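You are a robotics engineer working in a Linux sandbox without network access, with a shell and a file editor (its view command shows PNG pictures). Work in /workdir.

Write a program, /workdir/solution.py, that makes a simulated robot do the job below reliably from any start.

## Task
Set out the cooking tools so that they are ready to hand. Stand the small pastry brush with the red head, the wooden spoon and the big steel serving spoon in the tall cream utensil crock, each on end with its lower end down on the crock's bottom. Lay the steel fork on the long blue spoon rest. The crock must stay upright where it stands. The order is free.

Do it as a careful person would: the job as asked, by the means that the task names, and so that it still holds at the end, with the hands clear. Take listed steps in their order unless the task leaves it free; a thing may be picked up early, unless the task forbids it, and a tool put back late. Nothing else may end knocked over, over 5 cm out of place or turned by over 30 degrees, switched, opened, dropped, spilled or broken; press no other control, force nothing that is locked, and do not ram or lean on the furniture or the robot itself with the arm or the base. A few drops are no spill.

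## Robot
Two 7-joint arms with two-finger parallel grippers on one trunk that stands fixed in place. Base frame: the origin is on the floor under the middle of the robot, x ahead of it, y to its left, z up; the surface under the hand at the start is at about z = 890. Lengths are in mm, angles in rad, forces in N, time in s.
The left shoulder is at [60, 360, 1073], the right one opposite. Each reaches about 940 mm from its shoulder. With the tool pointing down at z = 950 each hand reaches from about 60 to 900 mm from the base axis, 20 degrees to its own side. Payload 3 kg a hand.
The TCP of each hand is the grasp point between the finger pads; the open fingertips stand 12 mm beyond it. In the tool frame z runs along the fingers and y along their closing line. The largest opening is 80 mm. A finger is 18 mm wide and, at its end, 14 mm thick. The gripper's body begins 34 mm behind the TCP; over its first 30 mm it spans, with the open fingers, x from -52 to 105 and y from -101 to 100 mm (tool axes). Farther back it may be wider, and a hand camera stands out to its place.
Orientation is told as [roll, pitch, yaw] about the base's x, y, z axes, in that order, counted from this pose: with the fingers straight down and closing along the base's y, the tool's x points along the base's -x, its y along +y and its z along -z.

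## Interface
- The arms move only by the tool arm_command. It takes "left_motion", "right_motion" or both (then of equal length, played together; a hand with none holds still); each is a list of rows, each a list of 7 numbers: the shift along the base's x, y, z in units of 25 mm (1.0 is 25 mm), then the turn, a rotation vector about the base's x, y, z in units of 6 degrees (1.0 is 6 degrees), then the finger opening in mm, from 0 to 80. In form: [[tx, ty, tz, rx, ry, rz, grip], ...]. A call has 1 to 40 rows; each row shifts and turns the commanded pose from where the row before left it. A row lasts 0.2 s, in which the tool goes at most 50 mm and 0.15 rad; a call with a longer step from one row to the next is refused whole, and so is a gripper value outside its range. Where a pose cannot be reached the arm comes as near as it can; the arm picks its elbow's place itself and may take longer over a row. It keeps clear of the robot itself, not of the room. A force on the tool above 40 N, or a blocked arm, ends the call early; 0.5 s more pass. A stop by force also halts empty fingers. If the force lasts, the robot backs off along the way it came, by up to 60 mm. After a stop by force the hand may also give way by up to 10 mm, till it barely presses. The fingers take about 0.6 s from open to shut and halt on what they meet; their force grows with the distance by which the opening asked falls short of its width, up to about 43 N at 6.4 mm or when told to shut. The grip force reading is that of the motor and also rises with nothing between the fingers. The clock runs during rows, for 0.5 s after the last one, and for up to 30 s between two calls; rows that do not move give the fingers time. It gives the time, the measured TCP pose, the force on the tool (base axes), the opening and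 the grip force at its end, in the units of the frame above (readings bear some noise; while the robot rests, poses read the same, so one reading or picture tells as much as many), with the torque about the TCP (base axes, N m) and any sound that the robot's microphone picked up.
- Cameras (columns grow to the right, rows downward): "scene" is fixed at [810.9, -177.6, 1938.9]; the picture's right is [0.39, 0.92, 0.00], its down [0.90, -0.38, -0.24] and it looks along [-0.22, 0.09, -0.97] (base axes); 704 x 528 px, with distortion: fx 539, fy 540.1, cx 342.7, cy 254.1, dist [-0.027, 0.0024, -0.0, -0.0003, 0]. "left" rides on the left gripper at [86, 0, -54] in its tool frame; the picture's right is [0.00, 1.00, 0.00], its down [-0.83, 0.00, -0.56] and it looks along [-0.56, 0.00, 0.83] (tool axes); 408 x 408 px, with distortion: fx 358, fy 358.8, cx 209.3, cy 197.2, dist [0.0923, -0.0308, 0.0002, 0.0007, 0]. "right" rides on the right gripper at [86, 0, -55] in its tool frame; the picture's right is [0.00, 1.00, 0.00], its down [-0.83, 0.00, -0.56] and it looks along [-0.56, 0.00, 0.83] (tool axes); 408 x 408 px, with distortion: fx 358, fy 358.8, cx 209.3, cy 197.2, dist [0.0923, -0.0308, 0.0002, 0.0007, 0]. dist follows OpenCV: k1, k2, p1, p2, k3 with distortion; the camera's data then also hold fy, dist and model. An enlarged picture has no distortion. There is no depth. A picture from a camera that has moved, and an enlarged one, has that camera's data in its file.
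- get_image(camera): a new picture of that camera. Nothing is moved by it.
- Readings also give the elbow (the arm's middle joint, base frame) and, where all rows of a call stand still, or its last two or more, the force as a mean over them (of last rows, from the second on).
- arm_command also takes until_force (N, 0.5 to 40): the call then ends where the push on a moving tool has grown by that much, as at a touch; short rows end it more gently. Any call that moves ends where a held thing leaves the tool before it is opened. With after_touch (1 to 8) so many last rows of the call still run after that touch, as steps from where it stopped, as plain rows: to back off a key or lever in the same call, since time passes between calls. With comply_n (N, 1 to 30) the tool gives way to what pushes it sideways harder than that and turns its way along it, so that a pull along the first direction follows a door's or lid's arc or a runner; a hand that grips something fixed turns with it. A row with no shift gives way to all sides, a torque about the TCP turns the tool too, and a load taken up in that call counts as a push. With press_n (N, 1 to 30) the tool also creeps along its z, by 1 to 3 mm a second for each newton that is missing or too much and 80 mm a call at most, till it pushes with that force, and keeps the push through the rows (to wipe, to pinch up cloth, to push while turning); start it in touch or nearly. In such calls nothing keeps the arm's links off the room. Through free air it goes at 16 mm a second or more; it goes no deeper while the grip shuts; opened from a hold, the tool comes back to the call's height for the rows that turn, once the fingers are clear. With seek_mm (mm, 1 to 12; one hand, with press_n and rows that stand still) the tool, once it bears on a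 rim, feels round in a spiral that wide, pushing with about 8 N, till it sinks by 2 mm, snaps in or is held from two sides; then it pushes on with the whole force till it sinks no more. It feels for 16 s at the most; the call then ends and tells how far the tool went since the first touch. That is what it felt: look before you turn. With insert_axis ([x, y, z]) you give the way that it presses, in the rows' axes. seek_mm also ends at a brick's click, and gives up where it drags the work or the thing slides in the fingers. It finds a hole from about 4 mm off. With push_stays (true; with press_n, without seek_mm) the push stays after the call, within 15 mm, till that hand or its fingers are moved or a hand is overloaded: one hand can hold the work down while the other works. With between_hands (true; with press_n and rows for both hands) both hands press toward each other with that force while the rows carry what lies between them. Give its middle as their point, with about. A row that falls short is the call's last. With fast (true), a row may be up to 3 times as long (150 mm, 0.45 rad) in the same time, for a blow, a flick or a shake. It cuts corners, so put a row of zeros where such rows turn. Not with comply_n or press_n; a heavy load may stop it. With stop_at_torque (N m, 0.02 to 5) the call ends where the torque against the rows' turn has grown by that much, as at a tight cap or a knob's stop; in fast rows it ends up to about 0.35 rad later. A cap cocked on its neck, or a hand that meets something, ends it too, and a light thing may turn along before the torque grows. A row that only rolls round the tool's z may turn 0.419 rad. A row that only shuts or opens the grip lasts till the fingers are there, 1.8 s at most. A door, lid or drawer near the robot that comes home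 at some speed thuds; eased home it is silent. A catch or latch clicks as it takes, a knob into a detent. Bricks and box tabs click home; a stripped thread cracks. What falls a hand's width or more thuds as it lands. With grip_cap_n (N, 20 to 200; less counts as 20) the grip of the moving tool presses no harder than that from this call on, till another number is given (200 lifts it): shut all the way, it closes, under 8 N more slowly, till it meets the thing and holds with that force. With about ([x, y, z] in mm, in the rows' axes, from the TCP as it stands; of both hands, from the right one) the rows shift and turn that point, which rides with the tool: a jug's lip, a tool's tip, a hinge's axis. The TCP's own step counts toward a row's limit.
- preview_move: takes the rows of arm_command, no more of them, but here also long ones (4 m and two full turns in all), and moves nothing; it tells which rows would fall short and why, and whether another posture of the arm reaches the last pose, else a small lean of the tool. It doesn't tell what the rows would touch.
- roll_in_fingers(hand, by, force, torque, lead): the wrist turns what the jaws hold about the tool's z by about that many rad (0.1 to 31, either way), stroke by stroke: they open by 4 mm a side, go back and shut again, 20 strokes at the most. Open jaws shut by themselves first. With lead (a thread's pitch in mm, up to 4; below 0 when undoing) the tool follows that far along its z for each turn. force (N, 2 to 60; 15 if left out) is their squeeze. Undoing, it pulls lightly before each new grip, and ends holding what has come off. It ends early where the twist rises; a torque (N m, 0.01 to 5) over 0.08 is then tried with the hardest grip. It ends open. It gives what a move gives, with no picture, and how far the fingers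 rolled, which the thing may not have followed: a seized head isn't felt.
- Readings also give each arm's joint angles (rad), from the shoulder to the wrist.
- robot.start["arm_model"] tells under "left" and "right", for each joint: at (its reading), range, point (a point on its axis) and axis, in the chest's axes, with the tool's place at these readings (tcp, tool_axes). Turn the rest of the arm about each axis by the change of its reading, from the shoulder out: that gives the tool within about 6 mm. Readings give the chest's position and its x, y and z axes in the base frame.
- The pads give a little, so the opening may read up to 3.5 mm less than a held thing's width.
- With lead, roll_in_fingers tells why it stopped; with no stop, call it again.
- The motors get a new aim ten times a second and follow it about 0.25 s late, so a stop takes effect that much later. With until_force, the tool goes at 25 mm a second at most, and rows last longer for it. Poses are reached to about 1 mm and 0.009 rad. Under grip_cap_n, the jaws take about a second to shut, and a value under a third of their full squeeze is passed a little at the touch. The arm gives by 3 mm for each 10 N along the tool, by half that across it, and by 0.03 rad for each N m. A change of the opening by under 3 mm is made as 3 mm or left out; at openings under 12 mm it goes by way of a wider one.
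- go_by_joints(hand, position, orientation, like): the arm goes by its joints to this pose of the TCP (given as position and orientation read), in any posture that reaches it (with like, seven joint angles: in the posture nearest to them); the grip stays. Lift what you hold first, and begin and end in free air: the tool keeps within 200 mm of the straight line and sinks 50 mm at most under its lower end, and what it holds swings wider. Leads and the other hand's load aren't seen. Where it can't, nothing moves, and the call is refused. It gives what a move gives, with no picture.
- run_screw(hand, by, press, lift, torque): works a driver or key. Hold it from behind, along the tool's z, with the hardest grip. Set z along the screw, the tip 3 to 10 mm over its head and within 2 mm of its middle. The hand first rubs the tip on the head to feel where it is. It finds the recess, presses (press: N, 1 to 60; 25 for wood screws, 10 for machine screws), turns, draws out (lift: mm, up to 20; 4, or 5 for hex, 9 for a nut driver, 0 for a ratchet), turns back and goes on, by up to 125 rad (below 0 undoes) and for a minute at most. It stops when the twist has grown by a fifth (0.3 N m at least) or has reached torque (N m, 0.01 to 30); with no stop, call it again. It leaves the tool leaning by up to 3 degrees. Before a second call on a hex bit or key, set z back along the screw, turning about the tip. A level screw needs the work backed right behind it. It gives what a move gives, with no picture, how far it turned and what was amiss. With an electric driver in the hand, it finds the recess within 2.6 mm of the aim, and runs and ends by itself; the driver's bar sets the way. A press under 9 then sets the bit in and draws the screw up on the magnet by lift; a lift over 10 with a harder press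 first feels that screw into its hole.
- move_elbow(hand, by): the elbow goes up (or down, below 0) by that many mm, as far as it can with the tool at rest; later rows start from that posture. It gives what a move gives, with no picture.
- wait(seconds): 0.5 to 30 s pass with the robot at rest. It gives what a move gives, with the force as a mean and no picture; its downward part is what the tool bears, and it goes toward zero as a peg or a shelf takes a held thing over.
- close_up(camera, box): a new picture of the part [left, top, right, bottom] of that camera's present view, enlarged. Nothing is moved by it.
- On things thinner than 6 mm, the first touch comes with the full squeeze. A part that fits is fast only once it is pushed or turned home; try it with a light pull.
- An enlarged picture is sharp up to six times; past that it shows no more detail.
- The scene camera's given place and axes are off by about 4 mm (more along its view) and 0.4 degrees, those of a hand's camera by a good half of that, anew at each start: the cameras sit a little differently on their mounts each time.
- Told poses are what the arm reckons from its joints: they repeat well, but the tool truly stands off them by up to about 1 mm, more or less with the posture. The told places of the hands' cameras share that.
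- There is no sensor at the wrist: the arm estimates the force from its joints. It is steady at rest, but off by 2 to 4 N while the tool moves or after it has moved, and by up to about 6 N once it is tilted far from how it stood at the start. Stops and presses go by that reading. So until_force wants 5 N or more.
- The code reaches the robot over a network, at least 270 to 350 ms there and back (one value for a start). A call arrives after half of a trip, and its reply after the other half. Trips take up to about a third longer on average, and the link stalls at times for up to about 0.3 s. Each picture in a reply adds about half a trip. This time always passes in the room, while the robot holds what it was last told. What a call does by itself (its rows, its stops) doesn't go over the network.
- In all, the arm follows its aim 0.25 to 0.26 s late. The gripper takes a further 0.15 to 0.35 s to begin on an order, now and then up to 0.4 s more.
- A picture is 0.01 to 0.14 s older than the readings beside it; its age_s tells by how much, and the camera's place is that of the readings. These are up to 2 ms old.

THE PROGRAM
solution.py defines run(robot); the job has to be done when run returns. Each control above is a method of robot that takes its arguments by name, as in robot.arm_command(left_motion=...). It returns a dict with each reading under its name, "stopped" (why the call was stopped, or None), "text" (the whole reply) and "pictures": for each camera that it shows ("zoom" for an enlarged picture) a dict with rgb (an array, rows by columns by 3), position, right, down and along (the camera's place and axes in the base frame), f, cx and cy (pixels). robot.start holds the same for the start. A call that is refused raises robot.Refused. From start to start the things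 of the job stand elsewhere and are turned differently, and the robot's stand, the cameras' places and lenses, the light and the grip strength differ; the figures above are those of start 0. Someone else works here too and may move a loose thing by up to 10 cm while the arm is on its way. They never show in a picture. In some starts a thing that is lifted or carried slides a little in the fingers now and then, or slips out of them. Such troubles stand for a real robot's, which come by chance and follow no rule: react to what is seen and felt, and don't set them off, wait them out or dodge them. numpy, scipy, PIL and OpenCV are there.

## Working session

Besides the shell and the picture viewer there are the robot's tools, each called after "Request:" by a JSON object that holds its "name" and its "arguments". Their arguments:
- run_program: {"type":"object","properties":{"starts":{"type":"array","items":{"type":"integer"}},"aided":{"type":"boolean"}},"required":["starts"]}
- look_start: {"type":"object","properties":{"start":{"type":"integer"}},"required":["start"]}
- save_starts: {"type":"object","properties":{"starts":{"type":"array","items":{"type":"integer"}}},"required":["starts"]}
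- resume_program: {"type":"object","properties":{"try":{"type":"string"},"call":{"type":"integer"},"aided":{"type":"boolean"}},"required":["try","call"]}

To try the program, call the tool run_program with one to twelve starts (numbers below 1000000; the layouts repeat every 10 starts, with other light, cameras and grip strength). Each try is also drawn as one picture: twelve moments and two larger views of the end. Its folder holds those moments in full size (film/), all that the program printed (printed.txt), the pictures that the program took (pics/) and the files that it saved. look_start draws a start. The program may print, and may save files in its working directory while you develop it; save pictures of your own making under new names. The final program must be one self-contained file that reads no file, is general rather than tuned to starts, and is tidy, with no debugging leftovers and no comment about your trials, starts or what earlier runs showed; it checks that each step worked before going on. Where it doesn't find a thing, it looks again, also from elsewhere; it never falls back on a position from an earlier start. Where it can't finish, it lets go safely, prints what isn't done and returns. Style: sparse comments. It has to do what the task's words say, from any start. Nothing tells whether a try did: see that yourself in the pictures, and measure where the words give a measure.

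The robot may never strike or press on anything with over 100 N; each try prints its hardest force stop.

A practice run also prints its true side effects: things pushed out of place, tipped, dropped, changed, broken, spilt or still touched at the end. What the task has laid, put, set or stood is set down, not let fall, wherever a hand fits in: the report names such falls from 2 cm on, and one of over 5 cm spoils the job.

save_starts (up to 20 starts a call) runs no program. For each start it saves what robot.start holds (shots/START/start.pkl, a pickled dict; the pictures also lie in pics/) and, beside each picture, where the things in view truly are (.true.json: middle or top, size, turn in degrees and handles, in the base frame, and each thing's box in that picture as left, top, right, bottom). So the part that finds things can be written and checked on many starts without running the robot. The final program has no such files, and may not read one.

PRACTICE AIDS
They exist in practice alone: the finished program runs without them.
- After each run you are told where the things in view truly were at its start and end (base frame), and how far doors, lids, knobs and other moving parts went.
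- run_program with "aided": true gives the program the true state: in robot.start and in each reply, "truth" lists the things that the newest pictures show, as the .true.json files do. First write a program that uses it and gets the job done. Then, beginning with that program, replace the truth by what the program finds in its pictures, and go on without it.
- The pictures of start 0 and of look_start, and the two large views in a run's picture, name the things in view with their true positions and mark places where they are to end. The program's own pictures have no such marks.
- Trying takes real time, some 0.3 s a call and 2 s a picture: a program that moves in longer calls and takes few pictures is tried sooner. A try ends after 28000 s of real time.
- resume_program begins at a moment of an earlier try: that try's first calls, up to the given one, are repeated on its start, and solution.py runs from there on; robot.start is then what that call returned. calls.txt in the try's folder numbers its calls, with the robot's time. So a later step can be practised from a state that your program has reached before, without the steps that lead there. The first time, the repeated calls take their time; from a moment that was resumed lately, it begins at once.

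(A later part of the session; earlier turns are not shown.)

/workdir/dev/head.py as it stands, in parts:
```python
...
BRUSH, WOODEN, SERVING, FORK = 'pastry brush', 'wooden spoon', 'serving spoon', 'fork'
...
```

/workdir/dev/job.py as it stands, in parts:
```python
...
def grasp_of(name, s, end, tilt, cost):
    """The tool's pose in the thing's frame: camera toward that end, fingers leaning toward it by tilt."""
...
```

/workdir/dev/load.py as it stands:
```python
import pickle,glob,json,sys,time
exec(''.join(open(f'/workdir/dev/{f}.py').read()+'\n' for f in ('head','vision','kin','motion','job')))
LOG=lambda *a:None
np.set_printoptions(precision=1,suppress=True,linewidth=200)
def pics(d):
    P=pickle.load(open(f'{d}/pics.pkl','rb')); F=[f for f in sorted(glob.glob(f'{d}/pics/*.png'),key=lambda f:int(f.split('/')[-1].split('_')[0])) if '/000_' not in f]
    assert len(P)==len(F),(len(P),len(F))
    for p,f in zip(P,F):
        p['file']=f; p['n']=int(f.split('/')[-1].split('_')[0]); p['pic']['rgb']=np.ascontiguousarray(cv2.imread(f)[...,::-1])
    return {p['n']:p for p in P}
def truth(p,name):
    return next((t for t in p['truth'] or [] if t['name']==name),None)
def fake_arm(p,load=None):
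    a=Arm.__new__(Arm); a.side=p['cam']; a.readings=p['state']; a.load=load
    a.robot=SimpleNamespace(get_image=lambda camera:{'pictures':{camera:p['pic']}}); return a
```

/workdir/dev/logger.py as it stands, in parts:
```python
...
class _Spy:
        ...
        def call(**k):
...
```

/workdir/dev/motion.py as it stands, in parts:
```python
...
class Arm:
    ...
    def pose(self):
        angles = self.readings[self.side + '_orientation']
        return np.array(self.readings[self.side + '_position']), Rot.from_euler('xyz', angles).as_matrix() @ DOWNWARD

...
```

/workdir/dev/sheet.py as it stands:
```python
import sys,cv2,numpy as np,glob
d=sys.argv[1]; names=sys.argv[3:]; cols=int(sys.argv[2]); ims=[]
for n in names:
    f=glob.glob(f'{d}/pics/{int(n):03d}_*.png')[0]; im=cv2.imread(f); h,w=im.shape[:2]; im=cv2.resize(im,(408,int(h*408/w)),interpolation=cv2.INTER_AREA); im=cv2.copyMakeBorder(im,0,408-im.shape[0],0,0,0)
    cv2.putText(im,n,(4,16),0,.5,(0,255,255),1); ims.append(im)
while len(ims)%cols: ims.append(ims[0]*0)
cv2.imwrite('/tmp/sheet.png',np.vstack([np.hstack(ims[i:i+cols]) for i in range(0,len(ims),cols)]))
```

Request:
{"name": "run_program", "arguments": {"starts": [1,2,3,4,5,6,7,8,9], "aided": true}}

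```text
start 1: the program crashed; ended at 141 s after 93 calls; force stops 0; side effects: none; picture: runs/007_start1/film.png
truly, at the start (base frame, mm): pastry brush middle [420.0, 253.0, 896.0], turned 102.0 degrees; wooden spoon middle [487.0, 25.0, 898.0], turned -179.0 degrees; serving spoon middle [576.0, 225.0, 901.0], turned -82.0 degrees; fork middle [474.0, -183.0, 901.0], turned -135.0 degrees; spoon rest middle [677.0, -114.0, 904.0], turned -142.0 degrees; courgette slice middle [775.0, 275.0, 902.0], turned -90.0 degrees; courgette slice middle [776.0, 344.0, 906.0], turned -90.0 degrees; courgette slice middle [782.0, 262.0, 906.0], turned -90.0 degrees; courgette slice middle [772.0, 357.0, 905.0], turned -90.0 degrees; courgette slice middle [769.0, 371.0, 905.0], turned -90.0 degrees; courgette slice middle [789.0, 250.0, 906.0], turned -90.0 degrees; courgette slice middle [765.0, 385.0, 902.0], turned -90.0 degrees; courgette slice middle [795.0, 237.0, 906.0], turned -90.0 degrees; plastic board middle [800.0, 290.0, 895.0], turned -88.0 degrees; courgette slice middle [841.0, 307.0, 906.0], turned -89.0 degrees; courgette slice middle [842.0, 321.0, 906.0], turned -90.0 degrees
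truly, at the end (base frame, mm): pastry brush middle [952.0, 60.0, 895.0], turned 163.0 degrees; wooden spoon middle [487.0, 25.0, 898.0], turned -179.0 degrees; serving spoon middle [576.0, 225.0, 901.0], turned -82.0 degrees; fork middle [679.0, -109.0, 911.0], turned -143.0 degrees; spoon rest middle [677.0, -113.0, 904.0], turned -142.0 degrees
truly, parts that move: kitchen scale tare button slides from 0 (shut) to 2 (open) mm: -0 at the start, -0 to -0 on the way, -0 at the end; crockery cupboard door turns from 0 (shut) to 100 (open) degrees: 0 at the start, 0 to 0 on the way, 0 at the end
Traceback (most recent call last):
  File "solution.py", line 933, in run
    _run(_Spy(robot))
    ~~~~^^^^^^^^^^^^^
  File "solution.py", line 870, in run
    job.move(name)
    ~~~~~~~~^^^^^^
  File "solution.py", line 834, in move
    pick, put = self.plan(name)[0]
                ~~~~~~~~~~~~~~~^^^
IndexError: list index out of range

start 2: the program ran to its end; ended at 224 s after 125 calls; force stops 0; side effects: none; picture: runs/007_start2/film.png
truly, at the start (base frame, mm): pastry brush middle [572.0, 224.0, 896.0], turned -97.0 degrees; wooden spoon middle [550.0, -50.0, 898.0], turned 0.0 degrees; serving spoon middle [436.0, 125.0, 901.0], turned 89.0 degrees; fork middle [429.0, -209.0, 901.0], turned -120.0 degrees; spoon rest middle [664.0, -200.0, 904.0], turned -88.0 degrees; courgette slice middle [775.0, 275.0, 902.0], turned -90.0 degrees; courgette slice middle [782.0, 262.0, 906.0], turned -90.0 degrees; courgette slice middle [789.0, 250.0, 906.0], turned -90.0 degrees; courgette slice middle [776.0, 344.0, 906.0], turned -90.0 degrees; courgette slice middle [772.0, 357.0, 905.0], turned -90.0 degrees; courgette slice middle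 [795.0, 237.0, 906.0], turned -90.0 degrees; courgette slice middle [769.0, 371.0, 905.0], turned -90.0 degrees; courgette slice middle [765.0, 385.0, 902.0], turned -90.0 degrees; plastic board middle [800.0, 290.0, 895.0], turned -88.0 degrees; courgette slice middle [841.0, 307.0, 906.0], turned -89.0 degrees; courgette slice middle [842.0, 321.0, 906.0], turned -90.0 degrees
truly, at the end (base frame, mm): pastry brush middle [886.0, -7.0, 989.0], turned 2.0 degrees; wooden spoon middle [902.0, 19.0, 1023.0], turned 3.0 degrees; serving spoon middle [900.0, -34.0, 1014.0], turned -6.0 degrees; fork middle [660.0, -204.0, 911.0], turned -87.0 degrees; spoon rest middle [664.0, -200.0, 904.0], turned -88.0 degrees
truly, parts that move: kitchen scale tare button slides from 0 (shut) to 2 (open) mm: -0 at the start, -0 to -0 on the way, -0 at the end; crockery cupboard door turns from 0 (shut) to 100 (open) degrees: 0 at the start, 0 to 0 on the way, 0 at the end; top drawer unit drawer slides from 0 (shut) to 475 (open) mm: 0 at the start, 0 to 0 on the way, 0 at the end

start 3: the program ran to its end; ended at 231 s after 120 calls; force stops 1, the hardest at 40 N; side effects: none; picture: runs/007_start3/film.png
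truly, at the start (base frame, mm): pastry brush middle [572.0, 33.0, 896.0], turned -7.0 degrees; crock top [807.0, 45.0, 900.0], turned -81.0 degrees; wooden spoon middle [550.0, -50.0, 898.0], turned 0.0 degrees; serving spoon middle [521.0, 291.0, 901.0], turned 46.0 degrees; fork middle [604.0, -224.0, 901.0], turned 161.0 degrees; spoon rest middle [777.0, -146.0, 904.0], turned -81.0 degrees; courgette slice middle [782.0, 262.0, 906.0], turned -90.0 degrees; courgette slice middle [775.0, 275.0, 902.0], turned -90.0 degrees; courgette slice middle [789.0, 250.0, 906.0], turned -90.0 degrees; courgette slice middle [795.0, 237.0, 906.0], turned -90.0 degrees; courgette slice middle [776.0, 344.0, 906.0], turned -90.0 degrees; courgette slice middle [772.0, 357.0, 905.0], turned -90.0 degrees; courgette slice middle [769.0, 371.0, 905.0], turned -90.0 degrees; plastic board middle [800.0, 290.0, 895.0], turned -88.0 degrees; courgette slice middle [765.0, 385.0, 902.0], turned -90.0 degrees; utensil crock middle [807.0, 45.0, 970.0], turned -81.0 degrees
truly, at the end (base frame, mm): pastry brush middle [825.0, 39.0, 994.0], turned 177.0 degrees; wooden spoon middle [834.0, 64.0, 1021.0], turned -3.0 degrees; serving spoon middle [828.0, 16.0, 1015.0], turned -5.0 degrees; fork middle [786.0, -150.0, 911.0], turned -79.0 degrees; spoon rest middle [781.0, -145.0, 904.0], turned -81.0 degrees
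truly, parts that move: kitchen scale tare button slides from 0 (shut) to 2 (open) mm: -0 at the start, -0 to -0 on the way, -0 at the end

start 4: the program ran to its end; ended at 229 s after 124 calls; force stops 0; side effects: none; picture: runs/007_start4/film.png
truly, at the start (base frame, mm): pastry brush middle [414.0, 158.0, 896.0], turned -139.0 degrees; wooden spoon middle [567.0, -42.0, 898.0], turned 178.0 degrees; serving spoon middle [384.0, 393.0, 901.0], turned 109.0 degrees; fork middle [510.0, -184.0, 901.0], turned 177.0 degrees; spoon rest middle [758.0, -165.0, 904.0], turned -159.0 degrees; courgette slice middle [725.0, 325.0, 902.0], turned -90.0 degrees; courgette slice middle [732.0, 312.0, 906.0], turned -90.0 degrees; courgette slice middle [739.0, 300.0, 906.0], turned -90.0 degrees; courgette slice middle [726.0, 394.0, 906.0], turned -90.0 degrees; courgette slice middle [746.0, 287.0, 906.0], turned -90.0 degrees; courgette slice middle [722.0, 407.0, 905.0], turned -90.0 degrees; courgette slice middle [719.0, 421.0, 905.0], turned -90.0 degrees; courgette slice middle [715.0, 435.0, 902.0], turned -90.0 degrees; plastic board middle [750.0, 340.0, 895.0], turned -88.0 degrees; courgette slice middle [791.0, 357.0, 906.0], turned -89.0 degrees; courgette slice middle [792.0, 371.0, 906.0], turned -90.0 degrees
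truly, at the end (base frame, mm): pastry brush middle [822.0, 20.0, 992.0], turned 0.0 degrees; wooden spoon middle [833.0, 46.0, 1023.0], turned 3.0 degrees; serving spoon middle [828.0, -11.0, 1010.0], turned -24.0 degrees; fork middle [756.0, -164.0, 911.0], turned -160.0 degrees; spoon rest middle [758.0, -165.0, 904.0], turned -159.0 degrees; courgette slice middle [672.0, 671.0, 932.0], turned 167.0 degrees
truly, parts that move: kitchen scale tare button slides from 0 (shut) to 2 (open) mm: -0 at the start, -0 to -0 on the way, -0 at the end; top drawer unit drawer slides from 0 (shut) to 475 (open) mm: 0 at the start, 0 to 0 on the way, 0 at the end

start 5: the program ran to its end; ended at 254 s after 136 calls; force stops 0; side effects: none; picture: runs/007_start5/film.png
truly, at the start (base frame, mm): pastry brush middle [477.0, 249.0, 896.0], turned -164.0 degrees; crock top [770.0, 90.0, 900.0], turned -90.0 degrees; wooden spoon middle [550.0, 0.0, 898.0], turned 0.0 degrees; serving spoon middle [546.0, 437.0, 901.0], turned 122.0 degrees; fork middle [435.0, -134.0, 901.0], turned -115.0 degrees; spoon rest middle [850.0, -71.0, 904.0], turned -4.0 degrees; utensil crock middle [770.0, 90.0, 970.0], turned -90.0 degrees; courgette slice middle [775.0, 325.0, 902.0], turned -90.0 degrees; courgette slice middle [776.0, 394.0, 906.0], turned -90.0 degrees; courgette slice middle [772.0, 407.0, 905.0], turned -90.0 degrees; courgette slice middle [782.0, 312.0, 906.0], turned -90.0 degrees; courgette slice middle [769.0, 421.0, 905.0], turned -90.0 degrees; courgette slice middle [765.0, 435.0, 902.0], turned -90.0 degrees; courgette slice middle [789.0, 300.0, 906.0], turned -90.0 degrees; courgette slice middle [796.0, 287.0, 906.0],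 turned -90.0 degrees; plastic board middle [800.0, 340.0, 895.0], turned -88.0 degrees
truly, at the end (base frame, mm): pastry brush middle [785.0, 87.0, 993.0], turned 0.0 degrees; wooden spoon middle [796.0, 114.0, 1022.0], turned -1.0 degrees; serving spoon middle [789.0, 64.0, 1010.0], turned -29.0 degrees; fork middle [852.0, -72.0, 912.0], turned -5.0 degrees; spoon rest middle [850.0, -72.0, 904.0], turned -3.0 degrees
truly, parts that move: kitchen scale tare button slides from 0 (shut) to 2 (open) mm: -0 at the start, -0 to -0 on the way, -0 at the end

start 6: the program ran to its end; ended at 242 s after 138 calls; force stops 0; side effects: none; picture: runs/007_start6/film.png
truly, at the start (base frame, mm): pastry brush middle [501.0, 78.0, 896.0], turned 18.0 degrees; crock top [720.0, -10.0, 900.0], turned -90.0 degrees; wooden spoon middle [500.0, -100.0, 898.0], turned 0.0 degrees; serving spoon middle [493.0, 248.0, 901.0], turned -25.0 degrees; fork middle [524.0, -259.0, 901.0], turned 164.0 degrees; spoon rest middle [800.0, -170.0, 904.0], turned -159.0 degrees; courgette slice middle [726.0, 294.0, 906.0], turned -90.0 degrees; courgette slice middle [722.0, 307.0, 905.0], turned -90.0 degrees; courgette slice middle [725.0, 225.0, 902.0], turned -90.0 degrees; courgette slice middle [732.0, 212.0, 906.0], turned -90.0 degrees; courgette slice middle [719.0, 321.0, 905.0], turned -90.0 degrees; courgette slice middle [739.0, 200.0, 906.0], turned -90.0 degrees; courgette slice middle [715.0, 335.0, 902.0], turned -90.0 degrees; courgette slice middle [745.0, 187.0, 906.0], turned -90.0 degrees; plastic board middle [750.0, 240.0, 895.0], turned -88.0 degrees; courgette slice middle [791.0, 257.0, 906.0], turned -89.0 degrees
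truly, at the end (base frame, mm): pastry brush middle [728.0, -8.0, 990.0], turned 5.0 degrees; crock top [720.0, -10.0, 900.0], turned -90.0 degrees; wooden spoon middle [744.0, 20.0, 1023.0], turned 4.0 degrees; serving spoon middle [742.0, -35.0, 1013.0], turned -6.0 degrees; fork middle [798.0, -166.0, 911.0], turned -157.0 degrees; spoon rest middle [800.0, -170.0, 904.0], turned -159.0 degrees
truly, parts that move: kitchen scale tare button slides from 0 (shut) to 2 (open) mm: -0 at the start, -0 to -0 on the way, -0 at the end

start 7: the program ran to its end; ended at 245 s after 143 calls; force stops 0; side effects: none; picture: runs/007_start7/film.png
truly, at the start (base frame, mm): pastry brush middle [383.0, 73.0, 896.0], turned 108.0 degrees; crock top [837.0, -53.0, 900.0], turned 179.0 degrees; wooden spoon middle [569.0, -82.0, 898.0], turned 90.0 degrees; serving spoon middle [390.0, 355.0, 901.0], turned 69.0 degrees; fork middle [426.0, -194.0, 901.0], turned 25.0 degrees; spoon rest middle [769.0, -203.0, 904.0], turned -173.0 degrees; courgette slice middle [726.0, 344.0, 906.0], turned -90.0 degrees; courgette slice middle [722.0, 357.0, 905.0], turned -90.0 degrees; courgette slice middle [719.0, 371.0, 905.0], turned -90.0 degrees; courgette slice middle [725.0, 275.0, 902.0], turned -90.0 degrees; courgette slice middle [715.0, 385.0, 902.0], turned -90.0 degrees; courgette slice middle [732.0, 262.0, 906.0], turned -90.0 degrees; courgette slice middle [739.0, 250.0, 906.0], turned -90.0 degrees; courgette slice middle [745.0, 237.0, 906.0], turned -90.0 degrees; plastic board middle [750.0, 290.0, 895.0], turned -88.0 degrees; courgette slice middle [791.0, 307.0, 906.0], turned -89.0 degrees
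truly, at the end (base frame, mm): pastry brush middle [854.0, -53.0, 993.0], turned -2.0 degrees; wooden spoon middle [864.0, -26.0, 1024.0], turned -3.0 degrees; serving spoon middle [858.0, -75.0, 1009.0], turned -27.0 degrees; fork middle [773.0, -211.0, 911.0], turned -172.0 degrees; spoon rest middle [770.0, -208.0, 904.0], turned -173.0 degrees
truly, parts that move: kitchen scale tare button slides from 0 (shut) to 2 (open) mm: -0 at the start, -0 to -0 on the way, -0 at the end

start 8: the program ran to its end; ended at 212 s after 123 calls; force stops 0; side effects: none; picture: runs/007_start8/film.png
truly, at the start (base frame, mm): pastry brush middle [501.0, 84.0, 896.0], turned -103.0 degrees; crock top [825.0, -43.0, 900.0], turned 123.0 degrees; wooden spoon middle [550.0, -100.0, 898.0], turned 0.0 degrees; serving spoon middle [501.0, 282.0, 901.0], turned 16.0 degrees; fork middle [501.0, -274.0, 901.0], turned 20.0 degrees; spoon rest middle [813.0, -244.0, 904.0], turned 87.0 degrees; courgette slice middle [775.0, 225.0, 902.0], turned -90.0 degrees; courgette slice middle [782.0, 213.0, 906.0], turned -90.0 degrees; courgette slice middle [776.0, 294.0, 906.0], turned -90.0 degrees; courgette slice middle [772.0, 308.0, 905.0], turned -90.0 degrees; courgette slice middle [789.0, 200.0, 906.0], turned -90.0 degrees; courgette slice middle [768.0, 321.0, 905.0], turned -90.0 degrees; courgette slice middle [765.0, 335.0, 902.0], turned -90.0 degrees; courgette slice middle [795.0, 187.0, 906.0], turned -90.0 degrees; plastic board middle [800.0, 240.0, 895.0], turned -88.0 degrees; courgette slice middle [841.0, 257.0, 906.0], turned -89.0 degrees
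truly, at the end (base frame, mm): pastry brush middle [842.0, -43.0, 994.0], turned -1.0 degrees; wooden spoon middle [852.0, -16.0, 1023.0], turned -3.0 degrees; serving spoon middle [848.0, -63.0, 1009.0], turned -23.0 degrees; fork middle [814.0, -242.0, 911.0], turned 86.0 degrees; spoon rest middle [813.0, -244.0, 904.0], turned 87.0 degrees; whisk middle [520.0, 900.0, 917.0], turned 0.0 degrees
truly, parts that move: kitchen scale tare button slides from 0 (shut) to 2 (open) mm: -0 at the start, -0 to -0 on the way, -0 at the end

start 9: the program ran to its end; ended at 224 s after 126 calls; force stops 0; side effects: none; picture: runs/007_start9/film.png
truly, at the start (base frame, mm): pastry brush middle [633.0, 155.0, 896.0], turned -77.0 degrees; crock top [790.0, 95.0, 900.0], turned -14.0 degrees; wooden spoon middle [610.0, -106.0, 898.0], turned -5.0 degrees; serving spoon middle [480.0, 219.0, 901.0], turned -121.0 degrees; fork middle [544.0, -185.0, 901.0], turned 172.0 degrees; spoon rest middle [877.0, -58.0, 904.0], turned -5.0 degrees; courgette slice middle [782.0, 312.0, 906.0], turned -90.0 degrees; courgette slice middle [789.0, 300.0, 906.0], turned -90.0 degrees; utensil crock middle [790.0, 95.0, 970.0], turned -14.0 degrees; courgette slice middle [775.0, 325.0, 902.0], turned -90.0 degrees; courgette slice middle [796.0, 287.0, 906.0], turned -90.0 degrees; courgette slice middle [776.0, 394.0, 906.0], turned -90.0 degrees; plastic board middle [800.0, 340.0, 895.0], turned -88.0 degrees; courgette slice middle [772.0, 407.0, 905.0], turned -90.0 degrees; courgette slice middle [769.0, 421.0, 905.0], turned -90.0 degrees; courgette slice middle [765.0, 435.0, 902.0], turned -90.0 degrees
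truly, at the end (base frame, mm): pastry brush middle [808.0, 96.0, 993.0], turned 179.0 degrees; wooden spoon middle [814.0, 112.0, 1020.0], turned 8.0 degrees; serving spoon middle [813.0, 71.0, 1012.0], turned -9.0 degrees; fork middle [882.0, -59.0, 912.0], turned -2.0 degrees; spoon rest middle [877.0, -58.0, 904.0], turned -5.0 degrees
truly, parts that move: kitchen scale tare button slides from 0 (shut) to 2 (open) mm: -0 at the start, -0 to -0 on the way, -0 at the end
```

```bash
cd /workdir
cat > dev/sum.py <<'E'
import sys,re,numpy as np
for d in sys.argv[1:]:
    print('==',d); last={}; call=''
    for l in open(d+'/log.txt'):
        l=l.rstrip()
        if l[0].isdigit(): call=l
        m=re.match(r'\s+held (.*) c=\[(.*?)\] h=\[(.*?)\]',l)
        if m:
            n=m[1]; v=np.array((m[2]+' '+m[3]).split(),float)
            if n in last and np.abs(v-last[n]).max()>2.6: print('  slide',n[:5],'call',call.split()[0],call.split()[1][:6],np.round(last[n]).astype(int),'->',np.round(v).astype(int),re.search(r'w=\S+',call)[0]); last[n]=v
            last.setdefault(n,v)
        if l.startswith('## plan'): last={}
        if 'SETBACK' in l or 'real time' in l or ('!!' in l and 'TOUCH' not in l) or 'REFUSED' in l or (l.startswith('## sight') and 'None' in l): print('  ',l[:200])
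        m=re.match(r'\s+moved (.*?) c=\[(.*?)\]',l)
        if m and (m[1] in('crock','spoon rest','utensil crock') or float(m[2].split(',')[2])<905): print('  ',call.split()[0],l.strip()[:90])
E
python3 dev/sum.py runs/007_start?
```

```text
== runs/007_start1
   28 arm_command l t=46.7 p=[468.8, -186.8, 953.3] w=0.0 F=[0.8, 1.8, -0.9] !! stopped in row 5 (left hand): the held thing left the tool; the commanded pose is now the measured one
   28 moved fork c=[475.0, -180.0, 901.0] yaw=-135.0 tilt=0 z=[890.0, 912.0] h=[[495.0, -161.0, 
   ## SETBACK fork: it slipped out of the fingers
  slide pastr call 77 go_by_ [78 -1 39 41  0 27] -> [75 -1 46 40  0 31] w=16.8
   80 go_by_joints REFUSED it found no way there; nothing moved
   ## SETBACK pastry brush: the left arm has no way there (it found no way there; nothing moved)
   81 arm_command l t=129.3 p=[748.5, 128.2, 1256.3] w=80.0 F=[1.9, 1.0, -0.9] !! heard: thud
   81 moved pastry brush c=[952.0, 60.0, 895.0] yaw=163.0 tilt=179 z=[888.0, 902.0] h=[[989.0, 4
== runs/007_start2
   33 moved spoon rest c=[666.0, -200.0, 905.0] yaw=-88.0 tilt=9 z=[882.0, 928.0] h=None
  slide pastr call 53 go_by_ [ 71   3  37 107   4  51] -> [ 70   2  41 106   2  56] w=35.2
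  slide servi call 108 go_by_ [29  0 30 61  0 49] -> [24  0 28 57  0 46] w=8.6
   ## real time 339.48 cpu 12.71
== runs/007_start3
   28 moved spoon rest c=[779.0, -146.0, 905.0] yaw=-81.0 tilt=9 z=[882.0, 928.0] h=None
   41 arm_command l t=78.5 p=[485.8, 45.1, 905.3] w=39.9 F=[0.5, -2.9, -0.4] !! stopped in row 8 (left hand): the force on the tool passed its limit at 40 N (the readings are from after the stop); the co
  slide servi call 109 arm_co [32  0 31 64  0 51] -> [33 -1 29 66 -2 46] w=9.2
   ## real time 355.73 cpu 12.07
== runs/007_start4
   33 moved spoon rest c=[759.0, -167.0, 904.0] yaw=-159.0 tilt=10 z=[883.0, 926.0] h=None
   34 moved spoon rest c=[758.0, -165.0, 904.0] yaw=-159.0 tilt=0 z=[890.0, 918.0] h=None
  slide woode call 80 go_by_ [33  0 30 80  0 59] -> [32  0 31 79  1 62] w=9.8
  slide servi call 107 go_by_ [28  1 30 60  1 49] -> [26  1 29 58  1 48] w=9.0
   ## real time 349.31 cpu 13.21
== runs/007_start5
   18 moved fork c=[464.0, -140.0, 901.0] yaw=-114.0 tilt=0 z=[890.0, 912.0] h=[[475.0, -115.0, 
   ## SETBACK fork: it has moved
  slide fork call 41 go_by_ [ -5   0   3 -32  -1   0] -> [ -5   0   3 -32   0  -4] w=6.1
  slide fork call 46 arm_co [ -5   0   3 -32   0  -4] -> [ -5   0   2 -33   0  -1] w=6.1
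  slide pastr call 63 go_by_ [ 67  -1  50 100  -2  70] -> [66 -1 54 97 -1 75] w=35.3
  slide pastr call 65 go_by_ [66 -1 54 97 -1 75] -> [63 -1 58 95  0 81] w=35.3
  slide servi call 125 arm_co [29 -1 30 62 -1 48] -> [27  1 29 60  1 46] w=8.6
   ## real time 384.62 cpu 16.73
== runs/007_start6
  slide fork call 27 arm_co [ 8  0  3 35  0  7] -> [ 6  0  3 34 -1  4] w=5.9
   29 moved spoon rest c=[801.0, -172.0, 904.0] yaw=-159.0 tilt=9 z=[884.0, 925.0] h=None
   30 moved spoon rest c=[800.0, -170.0, 904.0] yaw=-159.0 tilt=0 z=[890.0, 918.0] h=None
   41 moved pastry brush c=[453.0, 111.0, 896.0] yaw=18.0 tilt=0 z=[890.0, 901.0] h=[[416.0, 99.
   42 moved pastry brush c=[428.0, 128.0, 896.0] yaw=17.0 tilt=0 z=[890.0, 901.0] h=[[391.0, 116
   ## SETBACK pastry brush: it has moved
  slide pastr call 67 go_by_ [ 70  -1  52 102  -2  72] -> [ 67  -1  57 100  -1  78] w=35.1
   ## real time 364.25 cpu 14.98
== runs/007_start7
   19 moved fork c=[460.0, -143.0, 901.0] yaw=27.0 tilt=0 z=[890.0, 912.0] h=[[435.0, -155.0, 89
   ## SETBACK fork: it has moved
   51 moved spoon rest c=[769.0, -205.0, 905.0] yaw=-173.0 tilt=9 z=[883.0, 928.0] h=None
   53 moved spoon rest c=[770.0, -208.0, 904.0] yaw=-173.0 tilt=18 z=[878.0, 931.0] h=None
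   ## real time 375.92 cpu 17.10
== runs/007_start8
   32 moved spoon rest c=[811.0, -244.0, 905.0] yaw=87.0 tilt=9 z=[883.0, 926.0] h=None
   34 moved spoon rest c=[813.0, -244.0, 904.0] yaw=87.0 tilt=0 z=[890.0, 918.0] h=None
   ## real time 320.70 cpu 12.50
== runs/007_start9
  slide woode call 81 go_by_ [34  0 30 81  0 59] -> [33  0 33 79  0 65] w=9.5
  slide woode call 86 arm_co [33  0 33 79  0 65] -> [36  0 36 82  1 66] w=9.2
  slide woode call 88 arm_co [36  0 36 82  1 66] -> [38  0 31 87  1 56] w=9.2
  slide servi call 109 go_by_ [25  0 28 57  0 46] -> [23  0 25 57  0 41] w=8.1
   ## real time 349.01 cpu 12.41
```

```bash
cd /workdir; f(){ awk -v a=$2 -v b=$3 '/^[0-9]/{n=$1} n>=a&&n<=b' runs/007_start$1/log.txt | cut -c1-260; echo; }; f 1 24 29; f 1 76 80; f 3 38 44; f 3 26 32; f 7 49 55;  grep -h '## laid\|## near\|## stood\|## above' runs/007_start[2-9]/log.txt | sort -s -k2,2 | tr '\n' ';' | sed 's/## //g; s/  */ /g' | cut -c1-3800
```

```text
24 arm_command l t=41.7 p=[469.1, -187.0, 903.4] w=27.0 F=[0.0, 0.8, 0.4] !! stopped in row 8 (left hand): TOUCH
## above 0.40
25 arm_command l t=42.8 p=[468.8, -187.2, 904.7] w=27.0 F=[-0.2, 0.8, -0.6]
26 arm_command l t=44.6 p=[468.8, -187.2, 904.6] w=6.0 F=[0.0, 0.8, -0.7]
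      held fork c=[6.66 0.62 3.59] h=[34.2 -0.5  7.6] foot=890.0
## width 6.00 4.60
27 get_image left
## pic
28 arm_command l t=46.7 p=[468.8, -186.8, 953.3] w=0.0 F=[0.8, 1.8, -0.9] !! stopped in row 5 (left hand): the held thing left the tool; the commanded pose is now the measured one
      moved fork c=[475.0, -180.0, 901.0] yaw=-135.0 tilt=0 z=[890.0, 912.0] h=[[495.0, -161.0, 897.0]]
29 get_image left
## pic
## SETBACK fork: it slipped out of the fingers

76 get_image left
## pic
77 go_by_joints l t=124.0 p=[760.8, 131.9, 1263.2] w=16.8 F=[0.2, 0.8, -1.9] dq=0.04
      held pastry brush c=[75.4 -1.  46.3] h=[39.7 -0.5 31. ] foot=1139.0
78 get_image left
## sight crock ([0.6 1.4 0. ] 0.00 0.63 0.91)
## put 18.87 [853.5  -0.3 900. ] [ 0.97 -0.26  0.  ] [[ 0.46  0.97 -0.09  0.92 -0.23  0.34  0.37] [ 0.46  0.92 -0.09  0.98 -0.27  0.31  0.4 ] [ 0.47  0.81 -0.09  0.86 -0.28  0.37  0.38]]
79 go_by_joints l t=127.0 p=[748.4, 128.5, 1257.0] w=16.8 F=[2.1, 0.9, -1.2] dq=0.04
      held pastry brush c=[75.8 -0.2 45.7] h=[40.5 -0.9 31. ] foot=1102.0
80 go_by_joints REFUSED it found no way there; nothing moved
## SETBACK pastry brush: the left arm has no way there (it found no way there; nothing moved)

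38 go_by_joints l t=73.0 p=[484.7, 45.7, 996.1] w=79.9 F=[0.4, -2.4, 0.0] dq=0.09
39 arm_command l t=75.3 p=[485.7, 44.8, 941.7] w=39.9 F=[-0.4, -2.8, -1.8]
40 get_image left
## near [-8.1 -0.1  0. ] -0.10 0.93 0.58 0.50
41 arm_command l t=78.5 p=[485.8, 45.1, 905.3] w=39.9 F=[0.5, -2.9, -0.4] !! stopped in row 8 (left hand): the force on the tool passed its limit at 40 N (the readings are from after the stop); the commanded pose is now the measured one
## above -0.59
42 arm_command l t=79.6 p=[485.9, 45.2, 906.3] w=39.9 F=[1.0, -2.4, -0.3]
43 arm_command l t=81.5 p=[485.9, 45.2, 906.3] w=16.8 F=[1.0, -2.5, -0.4]
      held pastry brush c=[70.1  1.7 52.5] h=[36.4  1.3 34.1] foot=890.0
## width 16.80 17.55
44 get_image left
## pic

26 arm_command r t=48.8 p=[784.3, -158.4, 941.0] w=5.9 F=[-0.7, 1.1, 0.1]
      held fork c=[-6.41  0.11  2.35] h=[-34.7  -0.1   6.9] foot=922.0
27 get_image right
## pic
28 arm_command r t=52.3 p=[784.3, -158.2, 916.4] w=5.9 F=[-0.1, 1.0, 1.5]
      held fork c=[-7.2 -0.   2.8] h=[-34.5  -0.1   7.1] foot=901.0
      moved spoon rest c=[779.0, -146.0, 905.0] yaw=-81.0 tilt=9 z=[882.0, 928.0] h=None
## laid 0.72
29 arm_command r t=54.1 p=[784.2, -158.3, 915.3] w=14.9 F=[-1.2, 0.8, 0.2]
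      moved fork c=[784.0, -150.0, 912.0] yaw=-79.0 tilt=3 z=[898.0, 925.0] h=[[779.0, -123.0, 907.0]]
30 arm_command r t=56.2 p=[784.6, -158.7, 985.6] w=14.9 F=[-0.3, 0.9, -0.2]
      moved fork c=[786.0, -150.0, 911.0] yaw=-79.0 tilt=9 z=[897.0, 926.0] h=[[781.0, -123.0, 907.0]]
31 arm_command r t=58.5 p=[784.5, -158.7, 985.8] w=79.9 F=[-0.2, 0.7, 0.2]
32 go_by_joints r t=60.1 p=[800.7, -243.6, 1088.7] w=79.9 F=[-0.4, 0.2, -0.1] dq=0.00

49 arm_command r t=74.0 p=[766.3, -209.7, 942.4] w=6.2 F=[-0.6, 0.8, 0.5]
      held fork c=[5.06 0.03 6.26] h=[30.3  0.  16.5] foot=922.0
50 get_image right
## pic
51 arm_command r t=77.4 p=[765.8, -209.6, 919.1] w=6.2 F=[-0.3, 1.4, 3.6]
      held fork c=[ 4.79 -0.92  5.83] h=[30.7 -0.8 17.3] foot=900.0
      moved spoon rest c=[769.0, -205.0, 905.0] yaw=-173.0 tilt=9 z=[883.0, 928.0] h=None
## laid 1.53
52 arm_command r t=79.0 p=[765.8, -209.6, 917.7] w=15.2 F=[0.4, 0.3, 1.1]
      moved fork c=[773.0, -209.0, 911.0] yaw=-172.0 tilt=4 z=[897.0, 925.0] h=[[800.0, -204.0, 907.0]]
53 arm_command r t=81.1 p=[766.1, -210.1, 987.7] w=15.2 F=[-0.2, 0.4, -1.7]
      moved fork c=[773.0, -211.0, 911.0] yaw=-172.0 tilt=9 z=[896.0, 925.0] h=[[800.0, -206.0, 906.0]]
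      moved spoon rest c=[770.0, -208.0, 904.0] yaw=-173.0 tilt=18 z=[878.0, 931.0] h=None
54 arm_command r t=83.1 p=[766.0, -210.0, 987.5] w=79.6 F=[0.0, 0.5, -1.3]
55 go_by_joints r t=84.6 p=[706.8, -224.6, 1017.2] w=79.6 F=[1.0, 0.9, 0.3] dq=0.03

above -0.62;above -0.55;above -0.55;above 0.03;above -0.60;above -0.59;above -0.59;above -0.27;above -0.70;above -0.79;above 0.01;above 0.13;above -0.82;above -0.89;above -0.85;above 0.03;above -0.40;above -0.99;above -0.35;above 0.43;above -0.72;above -0.89;above -0.59;above -0.17;above -0.40;above -0.49;above -0.69;above 0.33;above -0.62;above -0.89;above -0.19;above 0.43;laid 0.87;laid 0.72;laid 3.82;laid 0.64;laid 8.22;laid 1.53;laid 0.12;laid -0.38;near [0.54 0.15 0. ] -0.30 0.73 0.80 0.95;near [ 0.77 -2.1 0. ] 0.00 0.81 0.58 0.92;near [1. 0.1 0. ] -0.10 0.92 0.51 0.93;near [-0.41 -1. 0. ] 0.30 0.68 0.54 0.93;near [ 4.85 -1.29 0. ] -0.20 0.59 0.88 0.96;near [-8.1 -0.1 0. ] -0.10 0.93 0.58 0.50;near [0. 0.3 0. ] -0.20 0.93 0.51 0.94;near [3.48 4.43 0. ] 0.00 0.74 0.54 0.93;near [-0.61 -0.27 0. ] -0.45 0.74 0.84 0.95;near [-1.47 -0.75 0. ] 0.30 0.82 0.63 0.93;near [-0.01 -0.4 0. ] -0.30 0.94 0.52 0.94;near [-1.6 3.25 0. ] 0.00 0.71 0.54 0.93;near [8.8 7.6 0. ] 2.80 0.11 0.81 0.95;near [-0.64 0.29 0. ] 0.10 0.74 0.79 0.95;near [ 0.28 -0.96 0. ] 0.10 0.86 0.62 0.89;near [-1. 0. 0.] -0.20 0.91 0.51 0.93;near [-0.18 1.06 0. ] -0.10 0.72 0.54 0.93;near [-0.49 -0.28 0. ] -0.30 0.65 0.84 0.95;near [-5.19 -3.42 0. ] 1.35 0.04 0.58 0.05;near [ 1.25 -0.66 0. ] 0.00 0.83 0.63 0.83;near [-1. -0.3 0. ] -0.10 0.92 0.50 0.93;near [ 4.11 -3.02 0. ] 0.10 0.72 0.54 0.93;near [-0.62 1.28 0. ] 0.65 0.07 0.69 0.95;near [0.17 0.54 0. ] -0.10 0.73 0.69 0.95;near [-0.63 1.9 0. ] 0.00 0.82 0.64 0.81;near [-0.6 0. 0. ] 0.00 0.91 0.51 0.93;near [0.35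 2. 0. ] 0.45 0.69 0.54 0.93;near [ 0.31 -0.84 0. ] 0.20 0.76 0.83 0.95;near [-0.74 -1.48 0. ] 0.00 0.81 0.63 0.93;near [ 0. -1. 0.] 0.00 0.92 0.51 0.94;near [5.29 1.85 0. ] 0.00 0.72 0.54 0.93;near [ 2.97 -0.43 0. ] -0.75 0.61 0.77 0.94;near [ 0.7 -1.28 0. ] 0.20 0.92 0.54 0.50;near [1.63 0.26 0. ] 0.00 0.90 0.51 0.93;near [-0.86 0.51 0. ] 0.00 0.83 0.54 0.93;stood -0.19;stood -3.70;stood -4.50;stood 2.21;stood 3.37;stood 2.21;stood 2.73;stood 2.07;stood -1.39;stood 8.03;stood 1.80;stood -2.39;stood 8.53;stood 2.00;stood 1.11;stood -0.97;stood -2.23;stood -2.70;stood 0.49;stood -0.83;stood -0.19;stood 2.01;stood 0.87;stood -6.09;
```

```bash
cd /workdir && cat > dev/t7.py <<'E'
exec(open('dev/load.py').read())
def held_pics(d,name):
    P=pics(d); out=[]
    for n,p in P.items():
        if p['cam'] not in('left','right'): continue
        t=truth(p,name); a=fake_arm(p); 
        if not t or p['state'][a.side+'_gripper_force']<10: continue
        tp,R=a.pose(); c=(np.array(t['centre'])-tp)@R
        if np.linalg.norm(c)<110 and abs(c[1])<8: out.append((p,c,(np.array(t['handles'][0])-tp)@R))
    return out
if __name__=='__main__':
    rows=[]
    for s,name in ((2,SERVING),(9,SERVING),(5,BRUSH),(7,FORK)):
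        H=held_pics(f'runs/007_start{s}',name); ims=[cv2.resize(p['pic']['rgb'],(280,280),interpolation=cv2.INTER_AREA) for p,c,h in H][:6]
        while len(ims)<6: ims.append(ims[0]*0)
        rows.append(np.hstack(ims))
    cv2.imwrite('/tmp/sheet.png',np.vstack(rows)[...,::-1])
E
python3 dev/t7.py
```

```text
(no output)
```

View /tmp/sheet.png

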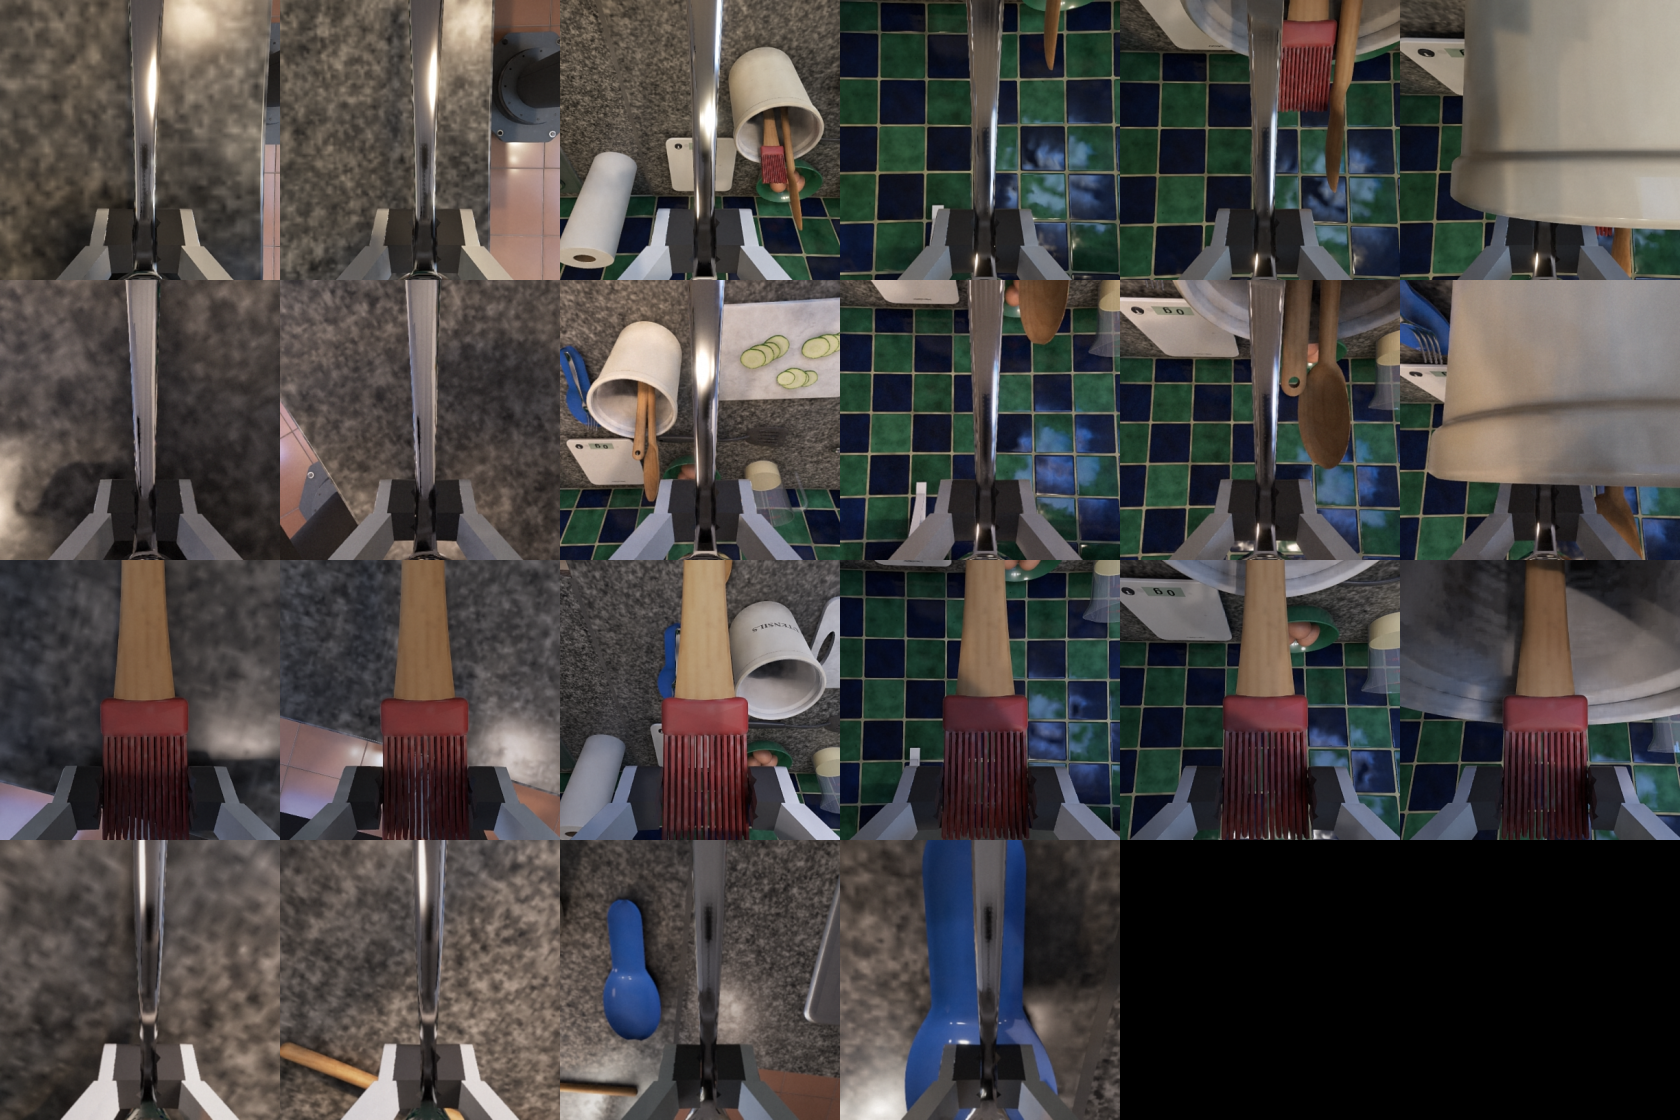

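```bash
cd /workdir && cat > dev/t8.py <<'E'
exec(open('dev/t7.py').read().split("if __name__")[0])
import re
D=[]
for d in sorted(glob.glob('runs/007_start?')):
    plans=[(int(re.findall(r'^(\d+) ',t[:m.start()],re.M)[-1]),m[1],int(m[2]),int(m[3]),int(m[4])) for t in [open(d+'/log.txt').read()] for m in re.finditer(r'## plan (.*?) (?:left|right) (\d+) (\d+) (-?\d+)',t)]
    for name in (BRUSH,WOODEN,SERVING,FORK):
        H=held_pics(d,name)
        for i,(p,c,h) in enumerate(H):
            pl=[x for x in plans if x[0]<p['call'] and x[1]==name][-1]
            D.append(dict(d=d,name=name,p=p,c=c,h=h,g=pl[2:],i=i,plan=pl[0]))
pickle.dump(D,open('/tmp/held.pkl','wb')); print(len(D))
for name in (BRUSH,WOODEN,SERVING,FORK):
    o=[]
    for x in D:
        if x['name']==name and x['i']==0:
            g=grasp_of(name,*x['g'],0); o.append((x['g'],(g.p+g.R@x['c']).round(0).tolist(),(g.p+g.R@x['h']).round(0).tolist()))
    print(name,*o[:9],sep='\n  ')
E
python3 dev/t8.py
```

```text
185
pastry brush
  ((18, 208, 20), [-0.0, 1.0, 5.0], [-39.0, 0.0, 4.0])
  ((186, 0, 20), [4.0, 3.0, 5.0], [-36.0, 4.0, 4.0])
  ((18, 208, 30), [-1.0, -2.0, 5.0], [-39.0, -1.0, 5.0])
  ((186, 0, 30), [-1.0, 1.0, 5.0], [-40.0, 1.0, 4.0])
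  ((186, 0, 30), [-0.0, -1.0, 6.0], [-39.0, -2.0, 5.0])
  ((186, 0, 30), [-4.0, -1.0, 5.0], [-41.0, -2.0, 4.0])
  ((186, 0, 30), [3.0, -0.0, 5.0], [-36.0, 0.0, 4.0])
  ((186, 0, 30), [1.0, 0.0, 5.0], [-38.0, -0.0, 4.0])
  ((18, 208, 30), [1.0, 1.0, 5.0], [-37.0, 0.0, 4.0])
wooden spoon
  ((183, 0, 20), [6.0, -0.0, 7.0], [-50.0, -0.0, 5.0])
  ((183, 0, 30), [-3.0, -1.0, 8.0], [-58.0, 0.0, 6.0])
  ((183, 0, 30), [1.0, -0.0, 7.0], [-54.0, 0.0, 5.0])
  ((183, 0, 20), [-1.0, 0.0, 7.0], [-57.0, 0.0, 5.0])
  ((183, 0, 20), [-1.0, 0.0, 7.0], [-57.0, 0.0, 5.0])
  ((183, 0, 30), [4.0, 0.0, 8.0], [-52.0, 0.0, 6.0])
  ((183, 0, 30), [2.0, -0.0, 8.0], [-54.0, 0.0, 6.0])
  ((183, 0, 30), [0.0, 0.0, 7.0], [-55.0, 0.0, 5.0])
serving spoon
  ((172, 0, 30), [-1.0, 0.0, 11.0], [-39.0, 0.0, 10.0])
  ((172, 0, 30), [-4.0, 1.0, 11.0], [-42.0, 0.0, 10.0])
  ((172, 0, 30), [-1.0, 1.0, 11.0], [-38.0, 1.0, 10.0])
  ((172, 0, 30), [-1.0, -1.0, 11.0], [-39.0, -1.0, 11.0])
  ((172, 0, 30), [-2.0, -1.0, 10.0], [-39.0, -1.0, 10.0])
  ((172, 0, 30), [3.0, -2.0, 11.0], [-35.0, -2.0, 11.0])
  ((172, 0, 30), [1.0, -1.0, 11.0], [-37.0, -1.0, 10.0])
  ((172, 0, 30), [3.0, -0.0, 11.0], [-34.0, 0.0, 11.0])
fork
  ((104, 0, 0), [-1.0, 1.0, 9.0], [-28.0, -0.0, 5.0])
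  ((104, 196, 15), [2.0, -0.0, 10.0], [-25.0, 0.0, 6.0])
  ((104, 196, 0), [-1.0, 1.0, 10.0], [-28.0, 0.0, 6.0])
  ((104, 0, 0), [-2.0, 1.0, 10.0], [-29.0, 0.0, 6.0])
  ((104, 196, 15), [1.0, -0.0, 11.0], [-26.0, 1.0, 7.0])
  ((104, 0, 0), [-2.0, 0.0, 10.0], [-29.0, -0.0, 6.0])
  ((104, 0, 15), [0.0, 0.0, 10.0], [-27.0, 1.0, 6.0])
  ((104, 0, 0), [1.0, 0.0, 10.0], [-25.0, 1.0, 6.0])
  ((104, 196, 28), [2.0, -0.0, 10.0], [-26.0, 0.0, 6.0])
```

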